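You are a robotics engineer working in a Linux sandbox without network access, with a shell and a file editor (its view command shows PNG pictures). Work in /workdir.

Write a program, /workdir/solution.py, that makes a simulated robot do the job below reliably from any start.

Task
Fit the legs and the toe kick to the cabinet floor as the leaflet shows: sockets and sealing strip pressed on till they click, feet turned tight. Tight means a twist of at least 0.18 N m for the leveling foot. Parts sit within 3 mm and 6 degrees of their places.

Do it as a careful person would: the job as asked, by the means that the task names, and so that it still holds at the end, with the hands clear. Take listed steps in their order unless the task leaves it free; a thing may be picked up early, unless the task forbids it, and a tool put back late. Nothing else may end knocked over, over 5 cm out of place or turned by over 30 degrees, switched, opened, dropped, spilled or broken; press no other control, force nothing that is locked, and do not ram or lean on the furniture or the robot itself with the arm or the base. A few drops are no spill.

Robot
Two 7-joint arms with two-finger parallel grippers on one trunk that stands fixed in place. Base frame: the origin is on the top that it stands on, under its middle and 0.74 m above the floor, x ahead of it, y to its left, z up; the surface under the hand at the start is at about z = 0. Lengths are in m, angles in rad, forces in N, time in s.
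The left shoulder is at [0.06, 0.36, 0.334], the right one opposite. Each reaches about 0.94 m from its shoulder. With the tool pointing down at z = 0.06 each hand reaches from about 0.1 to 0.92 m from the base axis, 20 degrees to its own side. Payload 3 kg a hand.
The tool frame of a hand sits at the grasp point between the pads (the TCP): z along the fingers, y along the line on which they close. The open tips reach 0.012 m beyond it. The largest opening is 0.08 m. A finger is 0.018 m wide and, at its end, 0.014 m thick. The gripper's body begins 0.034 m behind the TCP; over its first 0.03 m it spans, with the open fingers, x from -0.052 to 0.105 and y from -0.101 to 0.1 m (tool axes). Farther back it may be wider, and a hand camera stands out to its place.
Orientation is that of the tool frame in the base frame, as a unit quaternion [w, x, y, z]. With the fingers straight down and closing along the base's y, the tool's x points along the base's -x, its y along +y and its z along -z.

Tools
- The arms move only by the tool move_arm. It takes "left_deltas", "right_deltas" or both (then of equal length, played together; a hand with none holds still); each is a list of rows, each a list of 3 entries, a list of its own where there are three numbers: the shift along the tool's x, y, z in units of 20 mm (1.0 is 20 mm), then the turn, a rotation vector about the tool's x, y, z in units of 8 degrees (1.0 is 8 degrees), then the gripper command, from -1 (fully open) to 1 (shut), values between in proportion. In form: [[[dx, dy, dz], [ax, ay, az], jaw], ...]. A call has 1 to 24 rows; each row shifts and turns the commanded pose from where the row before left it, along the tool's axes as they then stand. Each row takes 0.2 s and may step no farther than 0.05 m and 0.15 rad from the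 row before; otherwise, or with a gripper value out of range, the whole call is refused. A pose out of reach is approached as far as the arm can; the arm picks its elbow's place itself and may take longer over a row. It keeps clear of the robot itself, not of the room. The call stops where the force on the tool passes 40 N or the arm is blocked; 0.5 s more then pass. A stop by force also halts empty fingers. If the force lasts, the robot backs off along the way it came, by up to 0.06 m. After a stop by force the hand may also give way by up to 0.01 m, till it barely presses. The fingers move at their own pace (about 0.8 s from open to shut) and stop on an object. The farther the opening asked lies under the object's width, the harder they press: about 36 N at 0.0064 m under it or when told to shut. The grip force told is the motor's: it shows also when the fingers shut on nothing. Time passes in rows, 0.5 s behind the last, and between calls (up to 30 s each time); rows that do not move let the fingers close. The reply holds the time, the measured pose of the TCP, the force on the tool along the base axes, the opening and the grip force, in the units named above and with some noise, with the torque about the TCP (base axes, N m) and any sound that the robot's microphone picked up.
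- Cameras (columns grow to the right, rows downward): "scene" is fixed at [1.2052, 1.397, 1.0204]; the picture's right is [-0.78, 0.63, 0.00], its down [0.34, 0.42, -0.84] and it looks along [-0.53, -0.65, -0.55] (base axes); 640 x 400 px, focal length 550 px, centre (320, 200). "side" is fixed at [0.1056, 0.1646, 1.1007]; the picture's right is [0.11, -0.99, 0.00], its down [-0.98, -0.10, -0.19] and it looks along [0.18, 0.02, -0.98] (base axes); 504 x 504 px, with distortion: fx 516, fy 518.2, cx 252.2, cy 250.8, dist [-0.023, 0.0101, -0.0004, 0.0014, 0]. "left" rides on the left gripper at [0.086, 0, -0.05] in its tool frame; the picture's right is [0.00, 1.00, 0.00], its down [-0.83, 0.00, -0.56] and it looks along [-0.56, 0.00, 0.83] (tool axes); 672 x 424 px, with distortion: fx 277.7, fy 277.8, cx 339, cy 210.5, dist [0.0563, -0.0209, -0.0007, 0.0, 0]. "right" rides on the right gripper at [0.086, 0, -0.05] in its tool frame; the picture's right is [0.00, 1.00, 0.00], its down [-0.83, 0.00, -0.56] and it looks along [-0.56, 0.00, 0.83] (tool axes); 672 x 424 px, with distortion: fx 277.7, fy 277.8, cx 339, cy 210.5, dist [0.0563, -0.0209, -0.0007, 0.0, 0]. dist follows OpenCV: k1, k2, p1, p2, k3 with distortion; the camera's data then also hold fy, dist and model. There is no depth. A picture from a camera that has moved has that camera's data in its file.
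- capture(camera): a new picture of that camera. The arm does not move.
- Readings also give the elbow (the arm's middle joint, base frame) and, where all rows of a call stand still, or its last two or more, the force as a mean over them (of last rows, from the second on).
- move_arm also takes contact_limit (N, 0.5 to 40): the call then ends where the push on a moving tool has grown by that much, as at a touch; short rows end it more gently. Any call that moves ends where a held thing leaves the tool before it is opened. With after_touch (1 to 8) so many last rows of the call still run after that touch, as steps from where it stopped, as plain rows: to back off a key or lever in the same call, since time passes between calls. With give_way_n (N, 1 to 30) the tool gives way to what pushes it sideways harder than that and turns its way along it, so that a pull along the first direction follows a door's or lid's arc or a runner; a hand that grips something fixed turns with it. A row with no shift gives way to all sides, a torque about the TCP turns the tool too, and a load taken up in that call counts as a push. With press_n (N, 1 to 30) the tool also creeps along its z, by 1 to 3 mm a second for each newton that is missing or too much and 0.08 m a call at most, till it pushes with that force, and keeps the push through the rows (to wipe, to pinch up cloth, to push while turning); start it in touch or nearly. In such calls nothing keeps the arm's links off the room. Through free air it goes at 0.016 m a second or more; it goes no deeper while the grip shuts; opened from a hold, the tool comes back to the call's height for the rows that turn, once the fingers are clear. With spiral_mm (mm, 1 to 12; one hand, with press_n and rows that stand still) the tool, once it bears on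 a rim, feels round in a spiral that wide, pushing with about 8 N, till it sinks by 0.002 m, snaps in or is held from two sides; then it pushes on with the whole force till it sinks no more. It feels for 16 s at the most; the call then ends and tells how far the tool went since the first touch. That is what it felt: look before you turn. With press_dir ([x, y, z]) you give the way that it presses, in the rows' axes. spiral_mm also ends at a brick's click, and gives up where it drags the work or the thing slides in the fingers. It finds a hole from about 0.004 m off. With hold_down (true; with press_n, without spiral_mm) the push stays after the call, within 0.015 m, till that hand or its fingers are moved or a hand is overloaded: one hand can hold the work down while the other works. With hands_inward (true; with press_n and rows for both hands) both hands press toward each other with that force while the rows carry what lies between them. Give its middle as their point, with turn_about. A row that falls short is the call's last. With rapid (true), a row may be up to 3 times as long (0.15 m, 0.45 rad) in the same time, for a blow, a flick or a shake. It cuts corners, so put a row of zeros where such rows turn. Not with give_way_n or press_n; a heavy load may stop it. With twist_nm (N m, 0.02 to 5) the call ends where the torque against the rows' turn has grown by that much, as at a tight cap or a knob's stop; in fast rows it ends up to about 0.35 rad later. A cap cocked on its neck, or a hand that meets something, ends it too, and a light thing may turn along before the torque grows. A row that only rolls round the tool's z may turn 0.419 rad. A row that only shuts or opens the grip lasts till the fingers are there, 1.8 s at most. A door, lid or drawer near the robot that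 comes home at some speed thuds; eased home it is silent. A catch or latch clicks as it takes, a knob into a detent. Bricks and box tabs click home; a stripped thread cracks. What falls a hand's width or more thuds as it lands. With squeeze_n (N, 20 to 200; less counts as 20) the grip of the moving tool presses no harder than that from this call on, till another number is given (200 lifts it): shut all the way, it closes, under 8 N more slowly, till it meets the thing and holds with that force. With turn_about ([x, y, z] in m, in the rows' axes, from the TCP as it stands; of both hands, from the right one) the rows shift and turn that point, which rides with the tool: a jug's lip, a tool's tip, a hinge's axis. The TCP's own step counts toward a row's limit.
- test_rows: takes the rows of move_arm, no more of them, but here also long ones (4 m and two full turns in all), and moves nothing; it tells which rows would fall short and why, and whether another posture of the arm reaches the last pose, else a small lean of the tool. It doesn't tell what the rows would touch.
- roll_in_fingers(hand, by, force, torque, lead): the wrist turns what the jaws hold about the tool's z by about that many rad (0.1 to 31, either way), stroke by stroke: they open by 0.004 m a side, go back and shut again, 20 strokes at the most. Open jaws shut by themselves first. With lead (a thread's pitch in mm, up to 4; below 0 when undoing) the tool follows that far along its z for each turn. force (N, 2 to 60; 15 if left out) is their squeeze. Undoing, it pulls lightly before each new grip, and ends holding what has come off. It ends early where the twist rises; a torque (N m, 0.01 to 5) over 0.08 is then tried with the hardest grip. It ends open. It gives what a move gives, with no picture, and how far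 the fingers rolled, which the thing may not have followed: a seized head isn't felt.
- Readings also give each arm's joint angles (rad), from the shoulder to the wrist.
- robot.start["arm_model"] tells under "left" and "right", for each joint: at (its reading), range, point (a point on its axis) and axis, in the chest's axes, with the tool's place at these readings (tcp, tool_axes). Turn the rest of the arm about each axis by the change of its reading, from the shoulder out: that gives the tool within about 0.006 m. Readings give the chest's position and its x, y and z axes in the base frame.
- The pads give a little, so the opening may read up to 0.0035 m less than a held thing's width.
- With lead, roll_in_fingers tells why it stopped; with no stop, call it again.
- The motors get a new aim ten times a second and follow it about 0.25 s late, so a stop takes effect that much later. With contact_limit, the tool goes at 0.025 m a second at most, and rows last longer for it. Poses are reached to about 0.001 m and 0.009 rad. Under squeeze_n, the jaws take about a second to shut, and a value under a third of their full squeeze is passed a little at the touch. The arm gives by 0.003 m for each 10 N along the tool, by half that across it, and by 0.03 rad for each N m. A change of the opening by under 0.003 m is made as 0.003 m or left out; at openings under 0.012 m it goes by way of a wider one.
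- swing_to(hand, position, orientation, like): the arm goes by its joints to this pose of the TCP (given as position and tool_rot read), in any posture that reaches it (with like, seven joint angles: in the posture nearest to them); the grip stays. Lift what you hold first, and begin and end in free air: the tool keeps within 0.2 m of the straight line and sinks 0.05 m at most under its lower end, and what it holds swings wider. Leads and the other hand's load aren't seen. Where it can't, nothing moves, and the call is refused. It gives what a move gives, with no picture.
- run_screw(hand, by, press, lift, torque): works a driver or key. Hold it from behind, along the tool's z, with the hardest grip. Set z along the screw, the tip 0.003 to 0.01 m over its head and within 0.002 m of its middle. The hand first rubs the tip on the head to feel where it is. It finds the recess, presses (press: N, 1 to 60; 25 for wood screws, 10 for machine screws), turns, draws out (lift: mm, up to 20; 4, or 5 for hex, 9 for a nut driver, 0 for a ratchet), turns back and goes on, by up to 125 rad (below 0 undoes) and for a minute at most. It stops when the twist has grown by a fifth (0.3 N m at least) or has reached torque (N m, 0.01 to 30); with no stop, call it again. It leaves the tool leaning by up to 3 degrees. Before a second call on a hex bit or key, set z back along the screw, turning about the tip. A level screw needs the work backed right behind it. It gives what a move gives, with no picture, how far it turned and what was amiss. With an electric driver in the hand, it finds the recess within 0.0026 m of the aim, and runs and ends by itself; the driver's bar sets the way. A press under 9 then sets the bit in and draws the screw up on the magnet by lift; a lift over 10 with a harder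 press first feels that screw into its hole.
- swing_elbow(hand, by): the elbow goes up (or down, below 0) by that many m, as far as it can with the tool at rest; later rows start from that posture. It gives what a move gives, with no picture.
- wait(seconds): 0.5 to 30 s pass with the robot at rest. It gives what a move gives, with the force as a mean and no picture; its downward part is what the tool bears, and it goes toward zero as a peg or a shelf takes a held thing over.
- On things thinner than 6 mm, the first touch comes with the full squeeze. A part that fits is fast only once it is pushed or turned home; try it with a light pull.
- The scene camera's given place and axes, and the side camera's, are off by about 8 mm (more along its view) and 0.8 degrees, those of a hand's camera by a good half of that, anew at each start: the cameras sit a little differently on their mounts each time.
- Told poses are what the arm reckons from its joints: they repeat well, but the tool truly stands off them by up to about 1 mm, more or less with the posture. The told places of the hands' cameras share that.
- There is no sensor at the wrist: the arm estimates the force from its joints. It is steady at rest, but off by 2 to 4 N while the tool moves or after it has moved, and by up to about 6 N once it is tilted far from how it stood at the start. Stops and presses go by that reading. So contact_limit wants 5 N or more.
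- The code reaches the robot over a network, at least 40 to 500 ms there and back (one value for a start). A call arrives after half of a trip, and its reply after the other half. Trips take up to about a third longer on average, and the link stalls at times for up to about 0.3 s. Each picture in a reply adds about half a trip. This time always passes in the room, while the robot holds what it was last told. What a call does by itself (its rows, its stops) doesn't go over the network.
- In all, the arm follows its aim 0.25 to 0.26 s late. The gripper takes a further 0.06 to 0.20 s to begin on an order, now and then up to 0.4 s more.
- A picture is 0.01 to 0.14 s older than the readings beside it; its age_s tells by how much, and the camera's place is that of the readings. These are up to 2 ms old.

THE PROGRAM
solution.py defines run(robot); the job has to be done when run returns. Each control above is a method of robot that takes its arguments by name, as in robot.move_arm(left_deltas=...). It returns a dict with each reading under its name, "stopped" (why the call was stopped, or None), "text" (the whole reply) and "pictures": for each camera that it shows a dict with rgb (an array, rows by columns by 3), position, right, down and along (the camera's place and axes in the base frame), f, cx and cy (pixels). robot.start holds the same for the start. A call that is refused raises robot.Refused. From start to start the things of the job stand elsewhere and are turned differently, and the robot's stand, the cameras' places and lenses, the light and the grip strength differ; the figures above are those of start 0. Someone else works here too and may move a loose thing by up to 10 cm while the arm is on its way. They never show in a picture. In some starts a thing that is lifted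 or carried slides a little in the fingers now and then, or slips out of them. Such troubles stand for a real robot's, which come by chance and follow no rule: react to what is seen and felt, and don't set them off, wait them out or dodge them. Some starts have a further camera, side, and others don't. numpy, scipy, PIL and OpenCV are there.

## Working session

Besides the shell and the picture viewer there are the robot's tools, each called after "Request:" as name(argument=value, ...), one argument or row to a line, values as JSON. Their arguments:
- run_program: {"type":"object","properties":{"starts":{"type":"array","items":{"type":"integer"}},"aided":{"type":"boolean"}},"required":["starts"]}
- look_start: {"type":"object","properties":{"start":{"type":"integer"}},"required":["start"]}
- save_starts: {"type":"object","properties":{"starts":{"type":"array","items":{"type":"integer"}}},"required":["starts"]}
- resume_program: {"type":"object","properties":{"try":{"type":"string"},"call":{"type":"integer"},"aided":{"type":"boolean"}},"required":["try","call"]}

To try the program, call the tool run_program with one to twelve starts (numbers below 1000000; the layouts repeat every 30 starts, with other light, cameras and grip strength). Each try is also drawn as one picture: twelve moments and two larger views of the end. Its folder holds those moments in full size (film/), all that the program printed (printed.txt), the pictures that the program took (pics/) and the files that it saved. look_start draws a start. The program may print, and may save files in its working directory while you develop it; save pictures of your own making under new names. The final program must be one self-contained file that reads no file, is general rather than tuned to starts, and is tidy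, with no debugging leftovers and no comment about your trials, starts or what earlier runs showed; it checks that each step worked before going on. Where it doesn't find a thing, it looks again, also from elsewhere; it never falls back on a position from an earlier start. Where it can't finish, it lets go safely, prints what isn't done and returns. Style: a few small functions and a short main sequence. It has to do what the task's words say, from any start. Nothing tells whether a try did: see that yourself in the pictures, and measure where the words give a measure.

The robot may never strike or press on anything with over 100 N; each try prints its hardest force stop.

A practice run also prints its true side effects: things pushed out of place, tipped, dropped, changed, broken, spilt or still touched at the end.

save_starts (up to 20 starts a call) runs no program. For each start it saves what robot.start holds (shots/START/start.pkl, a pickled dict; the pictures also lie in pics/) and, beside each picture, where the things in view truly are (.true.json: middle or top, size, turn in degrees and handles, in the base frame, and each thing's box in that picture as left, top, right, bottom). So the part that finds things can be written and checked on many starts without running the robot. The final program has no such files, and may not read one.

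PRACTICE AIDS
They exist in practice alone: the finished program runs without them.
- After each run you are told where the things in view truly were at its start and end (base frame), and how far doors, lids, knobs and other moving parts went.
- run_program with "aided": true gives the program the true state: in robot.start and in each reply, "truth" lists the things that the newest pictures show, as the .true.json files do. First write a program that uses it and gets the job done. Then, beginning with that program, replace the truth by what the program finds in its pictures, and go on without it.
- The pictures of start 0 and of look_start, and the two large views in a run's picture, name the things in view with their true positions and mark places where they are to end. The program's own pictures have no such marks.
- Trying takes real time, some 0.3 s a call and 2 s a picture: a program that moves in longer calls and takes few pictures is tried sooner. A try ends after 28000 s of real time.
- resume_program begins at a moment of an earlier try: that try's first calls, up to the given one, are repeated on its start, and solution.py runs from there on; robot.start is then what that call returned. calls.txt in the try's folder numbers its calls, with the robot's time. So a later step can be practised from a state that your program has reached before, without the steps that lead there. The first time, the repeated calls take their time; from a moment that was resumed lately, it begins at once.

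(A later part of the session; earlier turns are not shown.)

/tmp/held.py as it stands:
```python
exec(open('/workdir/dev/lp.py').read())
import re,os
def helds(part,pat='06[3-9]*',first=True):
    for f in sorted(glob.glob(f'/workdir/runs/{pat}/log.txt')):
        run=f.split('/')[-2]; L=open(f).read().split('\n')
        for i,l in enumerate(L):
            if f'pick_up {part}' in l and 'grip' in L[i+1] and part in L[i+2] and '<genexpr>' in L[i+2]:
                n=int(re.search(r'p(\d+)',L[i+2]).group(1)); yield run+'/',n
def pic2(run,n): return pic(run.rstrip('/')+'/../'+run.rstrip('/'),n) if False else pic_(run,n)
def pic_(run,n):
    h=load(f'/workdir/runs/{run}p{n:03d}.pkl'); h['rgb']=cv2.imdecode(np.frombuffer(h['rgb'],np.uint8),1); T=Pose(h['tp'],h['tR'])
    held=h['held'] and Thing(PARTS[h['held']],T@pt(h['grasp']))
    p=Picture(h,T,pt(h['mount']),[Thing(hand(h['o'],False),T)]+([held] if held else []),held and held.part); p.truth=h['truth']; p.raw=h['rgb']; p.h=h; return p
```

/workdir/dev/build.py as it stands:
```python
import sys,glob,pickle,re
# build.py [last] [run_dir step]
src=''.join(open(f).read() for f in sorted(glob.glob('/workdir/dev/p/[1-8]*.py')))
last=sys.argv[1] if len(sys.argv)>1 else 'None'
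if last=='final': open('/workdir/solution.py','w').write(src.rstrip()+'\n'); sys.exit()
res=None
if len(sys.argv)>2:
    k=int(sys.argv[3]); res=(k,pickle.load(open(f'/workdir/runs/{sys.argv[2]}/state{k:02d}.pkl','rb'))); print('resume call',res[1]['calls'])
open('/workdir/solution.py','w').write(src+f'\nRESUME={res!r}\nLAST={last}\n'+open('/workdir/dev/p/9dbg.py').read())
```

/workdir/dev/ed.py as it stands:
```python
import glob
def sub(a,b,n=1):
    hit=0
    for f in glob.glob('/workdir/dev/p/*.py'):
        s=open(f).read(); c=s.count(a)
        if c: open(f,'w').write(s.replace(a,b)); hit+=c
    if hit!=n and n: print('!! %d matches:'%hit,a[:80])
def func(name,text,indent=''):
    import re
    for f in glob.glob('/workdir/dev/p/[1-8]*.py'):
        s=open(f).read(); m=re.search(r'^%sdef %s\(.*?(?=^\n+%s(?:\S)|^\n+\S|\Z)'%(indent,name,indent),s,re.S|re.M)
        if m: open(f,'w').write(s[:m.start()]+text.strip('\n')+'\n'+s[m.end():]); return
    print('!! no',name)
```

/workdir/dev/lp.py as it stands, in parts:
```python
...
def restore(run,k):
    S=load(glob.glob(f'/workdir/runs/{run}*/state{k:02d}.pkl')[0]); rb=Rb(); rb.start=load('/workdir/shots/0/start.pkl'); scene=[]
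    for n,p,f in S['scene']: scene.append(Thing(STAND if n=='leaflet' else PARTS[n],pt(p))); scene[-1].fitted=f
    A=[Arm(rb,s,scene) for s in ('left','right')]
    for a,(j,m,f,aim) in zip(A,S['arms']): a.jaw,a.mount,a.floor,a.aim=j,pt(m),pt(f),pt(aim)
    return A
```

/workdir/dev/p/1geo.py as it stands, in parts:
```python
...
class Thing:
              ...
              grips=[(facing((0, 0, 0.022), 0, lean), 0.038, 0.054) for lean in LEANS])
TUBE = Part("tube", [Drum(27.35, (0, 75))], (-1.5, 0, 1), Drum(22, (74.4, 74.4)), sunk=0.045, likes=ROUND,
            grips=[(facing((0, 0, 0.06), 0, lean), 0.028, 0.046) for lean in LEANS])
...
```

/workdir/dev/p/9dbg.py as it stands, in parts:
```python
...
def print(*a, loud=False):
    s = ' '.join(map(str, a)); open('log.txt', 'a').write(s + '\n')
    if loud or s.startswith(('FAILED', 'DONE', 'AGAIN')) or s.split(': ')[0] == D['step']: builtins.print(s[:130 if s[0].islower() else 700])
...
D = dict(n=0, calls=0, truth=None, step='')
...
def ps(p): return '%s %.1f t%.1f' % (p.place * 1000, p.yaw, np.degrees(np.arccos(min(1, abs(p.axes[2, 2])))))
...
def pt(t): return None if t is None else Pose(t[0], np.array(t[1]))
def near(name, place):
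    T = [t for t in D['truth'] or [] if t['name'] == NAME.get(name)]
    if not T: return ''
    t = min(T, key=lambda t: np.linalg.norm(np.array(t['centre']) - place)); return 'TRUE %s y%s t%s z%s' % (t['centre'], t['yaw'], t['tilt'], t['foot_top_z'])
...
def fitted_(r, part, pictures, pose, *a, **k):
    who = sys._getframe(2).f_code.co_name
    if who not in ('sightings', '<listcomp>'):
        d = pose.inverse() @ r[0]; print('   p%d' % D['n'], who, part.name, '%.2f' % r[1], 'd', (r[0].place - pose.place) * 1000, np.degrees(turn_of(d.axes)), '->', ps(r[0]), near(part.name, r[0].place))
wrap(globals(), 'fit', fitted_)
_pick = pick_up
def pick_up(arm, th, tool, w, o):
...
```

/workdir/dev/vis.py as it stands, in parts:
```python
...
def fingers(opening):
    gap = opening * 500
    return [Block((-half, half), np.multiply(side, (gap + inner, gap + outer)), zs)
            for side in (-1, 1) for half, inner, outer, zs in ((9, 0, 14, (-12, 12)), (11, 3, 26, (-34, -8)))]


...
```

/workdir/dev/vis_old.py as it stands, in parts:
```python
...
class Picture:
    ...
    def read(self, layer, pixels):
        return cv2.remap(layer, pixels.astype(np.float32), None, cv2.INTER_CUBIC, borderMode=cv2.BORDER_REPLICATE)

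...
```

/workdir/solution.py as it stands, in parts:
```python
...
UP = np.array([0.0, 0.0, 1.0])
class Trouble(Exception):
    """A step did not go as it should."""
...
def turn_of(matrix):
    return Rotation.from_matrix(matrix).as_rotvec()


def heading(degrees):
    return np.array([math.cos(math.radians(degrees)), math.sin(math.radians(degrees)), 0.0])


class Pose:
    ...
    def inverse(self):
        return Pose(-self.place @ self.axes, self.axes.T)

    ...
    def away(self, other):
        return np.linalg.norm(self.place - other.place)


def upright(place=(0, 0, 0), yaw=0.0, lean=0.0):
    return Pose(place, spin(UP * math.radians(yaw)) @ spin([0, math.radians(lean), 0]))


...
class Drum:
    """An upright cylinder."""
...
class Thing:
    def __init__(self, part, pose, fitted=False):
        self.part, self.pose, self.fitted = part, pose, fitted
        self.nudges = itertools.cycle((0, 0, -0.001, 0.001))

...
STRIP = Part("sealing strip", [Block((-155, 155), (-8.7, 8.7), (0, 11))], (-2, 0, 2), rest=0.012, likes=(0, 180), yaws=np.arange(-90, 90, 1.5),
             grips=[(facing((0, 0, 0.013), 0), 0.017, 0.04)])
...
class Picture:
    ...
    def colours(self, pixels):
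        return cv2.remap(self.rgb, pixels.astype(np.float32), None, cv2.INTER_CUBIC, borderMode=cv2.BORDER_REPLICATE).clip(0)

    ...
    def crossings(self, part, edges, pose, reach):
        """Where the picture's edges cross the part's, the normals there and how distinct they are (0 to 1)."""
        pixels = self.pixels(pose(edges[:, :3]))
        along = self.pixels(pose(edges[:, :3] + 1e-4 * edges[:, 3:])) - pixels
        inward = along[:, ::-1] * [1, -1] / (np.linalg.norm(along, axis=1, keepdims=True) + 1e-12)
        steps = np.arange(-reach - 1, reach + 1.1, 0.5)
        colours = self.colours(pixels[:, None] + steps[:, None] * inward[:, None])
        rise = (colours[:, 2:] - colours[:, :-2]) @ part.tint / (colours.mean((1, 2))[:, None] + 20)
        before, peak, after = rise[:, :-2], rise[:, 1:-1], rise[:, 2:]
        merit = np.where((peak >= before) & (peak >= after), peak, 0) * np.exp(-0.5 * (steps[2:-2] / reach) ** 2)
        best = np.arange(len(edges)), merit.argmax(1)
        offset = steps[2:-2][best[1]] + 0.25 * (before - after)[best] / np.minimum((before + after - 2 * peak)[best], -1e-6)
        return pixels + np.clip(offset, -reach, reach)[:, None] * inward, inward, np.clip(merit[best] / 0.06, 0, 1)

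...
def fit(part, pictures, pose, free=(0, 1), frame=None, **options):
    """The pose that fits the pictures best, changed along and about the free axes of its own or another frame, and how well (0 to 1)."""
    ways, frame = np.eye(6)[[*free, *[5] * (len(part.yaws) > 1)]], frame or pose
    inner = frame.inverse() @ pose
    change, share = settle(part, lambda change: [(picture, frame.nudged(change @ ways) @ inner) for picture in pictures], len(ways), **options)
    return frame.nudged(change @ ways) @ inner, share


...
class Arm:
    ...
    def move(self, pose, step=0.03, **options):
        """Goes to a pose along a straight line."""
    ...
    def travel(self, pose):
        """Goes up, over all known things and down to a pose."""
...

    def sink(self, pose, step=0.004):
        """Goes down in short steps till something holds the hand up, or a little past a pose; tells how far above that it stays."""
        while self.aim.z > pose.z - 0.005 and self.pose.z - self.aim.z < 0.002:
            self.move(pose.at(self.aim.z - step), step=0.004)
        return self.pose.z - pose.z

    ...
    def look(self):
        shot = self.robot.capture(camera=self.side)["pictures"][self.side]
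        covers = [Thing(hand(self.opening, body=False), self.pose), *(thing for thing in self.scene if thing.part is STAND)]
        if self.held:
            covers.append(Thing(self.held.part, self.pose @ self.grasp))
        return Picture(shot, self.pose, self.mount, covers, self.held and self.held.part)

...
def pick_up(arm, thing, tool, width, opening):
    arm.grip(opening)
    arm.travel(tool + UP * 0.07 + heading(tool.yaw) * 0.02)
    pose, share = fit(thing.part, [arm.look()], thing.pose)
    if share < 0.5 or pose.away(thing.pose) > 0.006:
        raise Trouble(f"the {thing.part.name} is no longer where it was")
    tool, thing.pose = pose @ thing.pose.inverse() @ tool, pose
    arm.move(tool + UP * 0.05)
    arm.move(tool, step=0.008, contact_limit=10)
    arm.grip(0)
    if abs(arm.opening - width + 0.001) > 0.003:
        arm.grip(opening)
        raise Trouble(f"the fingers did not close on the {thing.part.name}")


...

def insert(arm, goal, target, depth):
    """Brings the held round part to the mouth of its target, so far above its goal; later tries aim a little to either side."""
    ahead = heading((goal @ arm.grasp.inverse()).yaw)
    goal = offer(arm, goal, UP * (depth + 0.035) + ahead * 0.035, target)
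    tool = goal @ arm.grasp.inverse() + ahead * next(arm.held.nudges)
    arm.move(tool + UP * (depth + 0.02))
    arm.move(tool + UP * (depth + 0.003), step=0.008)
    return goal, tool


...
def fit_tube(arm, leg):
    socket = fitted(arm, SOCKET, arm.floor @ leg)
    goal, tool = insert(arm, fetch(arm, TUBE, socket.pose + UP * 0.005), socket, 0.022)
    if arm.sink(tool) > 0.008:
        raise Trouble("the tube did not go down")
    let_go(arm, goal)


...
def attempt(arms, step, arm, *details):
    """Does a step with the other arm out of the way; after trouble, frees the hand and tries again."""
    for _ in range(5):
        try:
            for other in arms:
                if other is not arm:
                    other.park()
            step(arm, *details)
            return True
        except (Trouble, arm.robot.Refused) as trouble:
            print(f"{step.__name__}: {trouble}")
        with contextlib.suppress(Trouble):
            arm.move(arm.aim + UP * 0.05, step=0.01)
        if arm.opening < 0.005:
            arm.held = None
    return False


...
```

```bash
cd /workdir/dev; cat > /tmp/e.py <<'E'
import sys; sys.path.insert(0,'/workdir/dev')
from ed import *
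sub('Drum(27.35, (0, 75))','Drum(27.4, (0, 75))')
sub('''        rise = (colours[:, 2:] - colours[:, :-2]) @ part.tint / (colours.mean((1, 2))[:, None] + 20)
''','''        change = (colours[:, 2:] - colours[:, :-2]) / (colours.mean((1, 2))[:, None, None] + 20)
        rise = change @ part.tint
        if part is self.held:
            rise = np.maximum(rise, 0.4 * np.linalg.norm(change, axis=2))
''')
func('offer','''
def check_grasp(arm, picture):
    """Finds how the held thing has slid or tipped in the fingers."""
    part, expected, pads = arm.held.part, arm.pose @ arm.grasp, upright(arm.pose.place, arm.pose.yaw)
    shifts = (1, 2) if part is STRIP else (0, 1, 2)
    level = max((fit(part, [picture], expected + UP * slide, shifts, pads, reaches=(5, 3, 2, 2)) for slide in (0, -0.003, -0.006, 0.003)),
                key=lambda found: found[1] - 15 * found[0].away(expected))
    tipped = [fit(part, [picture], pose, (*shifts, 4), pads, reaches=(12, 8, 5, 3, 2, 2)) for pose in (expected, level[0])]
    pose, share = max([level, *((pose, share - 0.1) for pose, share in tipped)], key=lambda found: found[1])
    if share < 0.35:
        raise Trouble(f"the {part.name} is not in the fingers as it should be")
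    arm.grasp = arm.pose.inverse() @ pose


def offer(arm, goal, aside, target=None):
    """Brings the held thing near its goal and looks where the target really is; later tries aim a little beside it."""
    arm.travel(goal @ arm.grasp.inverse() + aside)
    picture = arm.look()
    check_grasp(arm, picture)
    if target:
        seen, share = fit(target.part, [picture], target.pose)
        if share < 0.3:
            raise Trouble(f"the {target.part.name} is not to be seen")
        goal = seen @ target.pose.inverse() @ goal
    return goal + next(arm.held.nudges)
''')
func('insert','''
def insert(arm, goal, target, depth):
    """Brings the held round part to the mouth of its target, which lies so far above its goal."""
    goal = offer(arm, goal, UP * (depth + 0.035) + heading((goal @ arm.grasp.inverse()).yaw) * 0.035, target)
    tool = goal @ arm.grasp.inverse()
    arm.move(tool + UP * (depth + 0.02))
    arm.move(tool + UP * (depth + 0.003), step=0.008)
    return goal, tool
''')
sub('itertools.cycle((0, 0, -0.001, 0.001))','itertools.cycle([0, 0, *(heading(angle) * 0.001 for angle in (180, 0, 270, 90))])')
sub('for _ in range(5):\n        try:','for _ in range(7):\n        try:')
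sub('if share < 0.5 or pose.away(thing.pose) > 0.006','if share < 0.35 or pose.away(thing.pose) > 0.006')
sub('def sink(self, pose, step=0.004):','def sink(self, pose, step=0.004, lag=0.002):')
sub('self.pose.z - self.aim.z < 0.002:\n            self.move(pose.at','self.pose.z - self.aim.z < lag:\n            self.move(pose.at')
sub('''    if arm.sink(tool) > 0.008:
        raise Trouble("the tube did''','''    if arm.sink(tool, lag=0.004) > 0.008:
        raise Trouble("the tube did''')
sub('''if who not in ('sightings', '<listcomp>'):''','''if who not in ('sightings', '<listcomp>', '<genexpr>', 'check_grasp'):''')
s=open('/workdir/dev/p/9dbg.py').read()
s=s.replace("_pick = pick_up","""_cg = check_grasp
def check_grasp(arm, picture):
    was = arm.pose @ arm.grasp; _cg(arm, picture); now = arm.pose @ arm.grasp
    print('   p%d held' % D['n'], arm.held.part.name, '%.2f' % fit(arm.held.part, [picture], now, (1,), reaches=(2,))[1], 'd', (now.place - was.place) * 1000, np.degrees(turn_of((was.inverse() @ now).axes)), '->', ps(now), near(arm.held.part.name, now.place))
_pick = pick_up""")
open('/workdir/dev/p/9dbg.py','w').write(s)
E
python3 /tmp/e.py; grep -n "sink" ../runs/063*/log.txt | grep -B0 "sink" | awk '{print $3}' | head -0; sed -n '653,667p' ../runs/063_start2/calls.txt | tr '\n' ';'
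python3 build.py 27 063_start2 26; cat >> ../solution.py <<'E'

def steps(L, R):
    def t(a):
        a.jaw = 1; a.aim = a.pose
        for i in range(9):
            r = a.robot.capture(camera='scene'); cv2.imwrite('s%d.png' % i, r['pictures']['scene']['rgb'][:, :, ::-1]); D['truth'] = r.get('truth')
            print(i, ps(a.pose), a.opening, a.reply['right_finger_force'], a.reply['right_contact_force'], a.reply['right_torque'], near('toe kick', a.pose.place), loud=True)
            with contextlib.suppress(Trouble): a.move(a.aim + UP * 0.02)
    return [None] * 26 + [(t, R)]
E
```

```text
653 1118.4 s move_arm;654 1119.8 s move_arm;655 1122.5 s swing_to;656 1125.3 s swing_to;657 1126.4 s move_arm;658 1128.9 s swing_to;659 1129.7 s move_arm;660 1129.7 s capture;661 1130.7 s move_arm;662 1133.3 s move_arm;663 1134.5 s move_arm;664 1136.0 s move_arm;665 1138.5 s move_arm;666 1140.1 s move_arm;667 1141.9 s swing_to;resume call 653
```

Request:
resume_program(
  try="063_start2",
  call=664,
  aided=true,
)

```text
start 2: the program ran to its end; ended at 1154 s after 22 calls; force stops 0; side effects: none; picture: runs/064_start2/film.png
truly, at the start (base frame, m): leg tube middle [0.26, 0.54, 0.038], turned 0.0 degrees; leg tube middle [0.325, 0.54, 0.038], turned 0.0 degrees; leg tube middle [0.39, 0.54, 0.038], turned 0.0 degrees; leg tube middle [0.455, 0.54, 0.038], turned 0.0 degrees; toe kick clip middle [0.281, 0.62, 0.012], turned -92.0 degrees; toe kick clip middle [0.442, 0.626, 0.012], turned -86.0 degrees; toe kick middle [0.38, -0.146, 0.046], turned -180.0 degrees; vent grille middle [0.55, 0.583, 0.025], turned -36.0 degrees; leg socket middle [0.26, 0.46, 0.023], turned 0.0 degrees; leveling foot middle [0.255, -0.06, 0.022], turned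 0.0 degrees; leg socket middle [0.325, 0.46, 0.023], turned 0.0 degrees; leveling foot middle [0.332, -0.06, 0.022], turned 0.0 degrees; leg socket middle [0.39, 0.46, 0.023], turned 0.0 degrees; leveling foot middle [0.409, -0.06, 0.022], turned 0.0 degrees; leg socket middle [0.455, 0.46, 0.023], turned 0.0 degrees; leveling foot middle [0.486, -0.06, 0.022], turned 0.0 degrees
truly, at the end (base frame, m): leg tube middle [0.263, 0.295, 0.061], turned 44.0 degrees; leg tube middle [0.423, 0.295, 0.061], turned 57.0 degrees; leg tube middle [0.263, 0.095, 0.061], turned -8.0 degrees; leg tube middle [0.423, 0.095, 0.061], turned 77.0 degrees; toe kick clip middle [0.432, 0.295, 0.057], turned -92.0 degrees; toe kick clip middle [0.432, 0.095, 0.057], turned -91.0 degrees; toe kick middle [0.375, -0.279, 0.024], turned 177.0 degrees; vent grille middle [0.55, 0.583, 0.025], turned -36.0 degrees; leg socket middle [0.263, 0.295, 0.026], turned -65.0 degrees; leveling foot middle [0.263, 0.295, 0.1], turned 15.0 degrees; leg socket middle [0.423, 0.295, 0.026], turned 43.0 degrees; leveling foot middle [0.423, 0.295, 0.1], turned -158.0 degrees; leg socket middle [0.263, 0.095, 0.026], turned -31.0 degrees; leveling foot middle [0.263, 0.095, 0.1], turned 112.0 degrees; leg socket middle [0.423, 0.095, 0.026], turned -106.0 degrees; leveling foot middle [0.423, 0.095, 0.1], turned 55.0 degrees
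0 [ 306.  -149.9  118. ] 0.1 t0.2 0.0119 43.2 [-0.5, -1.0, -1.8] [0.11, 0.11, 0.13] TRUE [0.38, -0.145, 0.076] y-180.0 t0 z[0.03, 0.123]
1 [ 305.9 -148.9  138.1] 0.1 t0.1 0.0119 42.9 [0.3, -0.7, -1.6] [0.05, 0.19, 0.05] TRUE [0.379, -0.145, 0.096] y-180.0 t0 z[0.05, 0.143]
2 [ 306.8 -149.2  158. ] 0.1 t0.2 0.0119 42.6 [-0.6, -0.7, -1.4] [0.17, -0.2, 0.04] TRUE [0.38, -0.145, 0.116] y-180.0 t0 z[0.07, 0.163]
3 [ 306.1 -149.7  177.7] 0.1 t0.2 0.0119 42.6 [-0.2, -0.2, -2.0] [-0.04, -0.02, 0.03] TRUE [0.38, -0.146, 0.136] y-180.0 t0 z[0.09, 0.183]
4 [ 306.4 -148.6  198. ] 0.1 t0.2 0.0119 43.1 [0.7, 0.4, -2.4] [0.05, 0.0, 0.16] TRUE [0.38, -0.145, 0.156] y-180.0 t0 z[0.11, 0.203]
5 [ 306.5 -149.5  217.8] -0.0 t0.1 0.0119 43.4 [-1.5, 0.0, -1.0] [-0.16, 0.01, 0.17] TRUE [0.38, -0.145, 0.176] y180.0 t0 z[0.13, 0.223]
6 [ 306.2 -148.8  237.8] 0.1 t0.3 0.0 33.7 [0.3, -0.1, 0.4] [0.05, -0.17, 0.13] TRUE [0.381, -0.258, 0.034] y169.0 t123 z[0.0, 0.067]
7 [ 306.3 -148.6  257.8] 0.1 t0.2 0.0 33.0 [0.9, -0.8, 0.5] [-0.01, -0.02, 0.13] TRUE [0.375, -0.279, 0.024] y177.0 t108 z[0.0, 0.048]
8 [ 306.  -148.9  277.4] 0.1 t0.2 0.0 33.4 [0.3, -0.2, 1.3] [0.21, -0.12, 0.11] TRUE [0.375, -0.279, 0.024] y177.0 t108 z[0.0, 0.048]
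DONE real 23
```

```bash
cd /workdir/dev; python3 build.py None; cat > /tmp/a.py <<'E'
exec(open('/tmp/held.py').read())
L,R=restore('063_start14',10)
for run,n in (('063_start14/',39),('063_start11/',39),('063_start12/',59),('063_start10/',49),('063_start13/',45),('063_start13/',55)):
    p=pic_(run,n); L.pose=p.tool; L.grasp=pt(p.h['grasp']); L.held=Thing(p.held,L.pose); was=L.pose@L.grasp; t=time.time(); check_grasp(L,p); print(run,p.held.name,((L.pose@L.grasp).place-was.place)*1000,ps(L.pose@L.grasp),'%.1fs'%(time.time()-t))
E
python3 /tmp/a.py
```

```text
063_start14/ clip [-0.56  0.38 -0.15] [457.81  94.58 133.55] 0.1 t0.2 0.3s
063_start11/ clip [ 0.7   0.34 -0.06] [458.62  95.54 133.14] -0.4 t0.2 0.3s
063_start12/ sealing strip [ 0.19 -0.   -0.39] [466.81 197.08 146.31] 89.9 t0.1 0.3s
063_start10/ foot [ 0.25 -0.07 -3.82] [297.75 294.23 129.28] -0.1 t0.2 0.1s
063_start13/ foot [-0.51 -0.82 -2.5 ] [275.98 125.39 130.4 ] 67.5 t0.0 0.1s
063_start13/ grille [ 0.53 -0.66 -3.23] [431.01 194.44 140.37] -89.7 t0.2 0.6s
```

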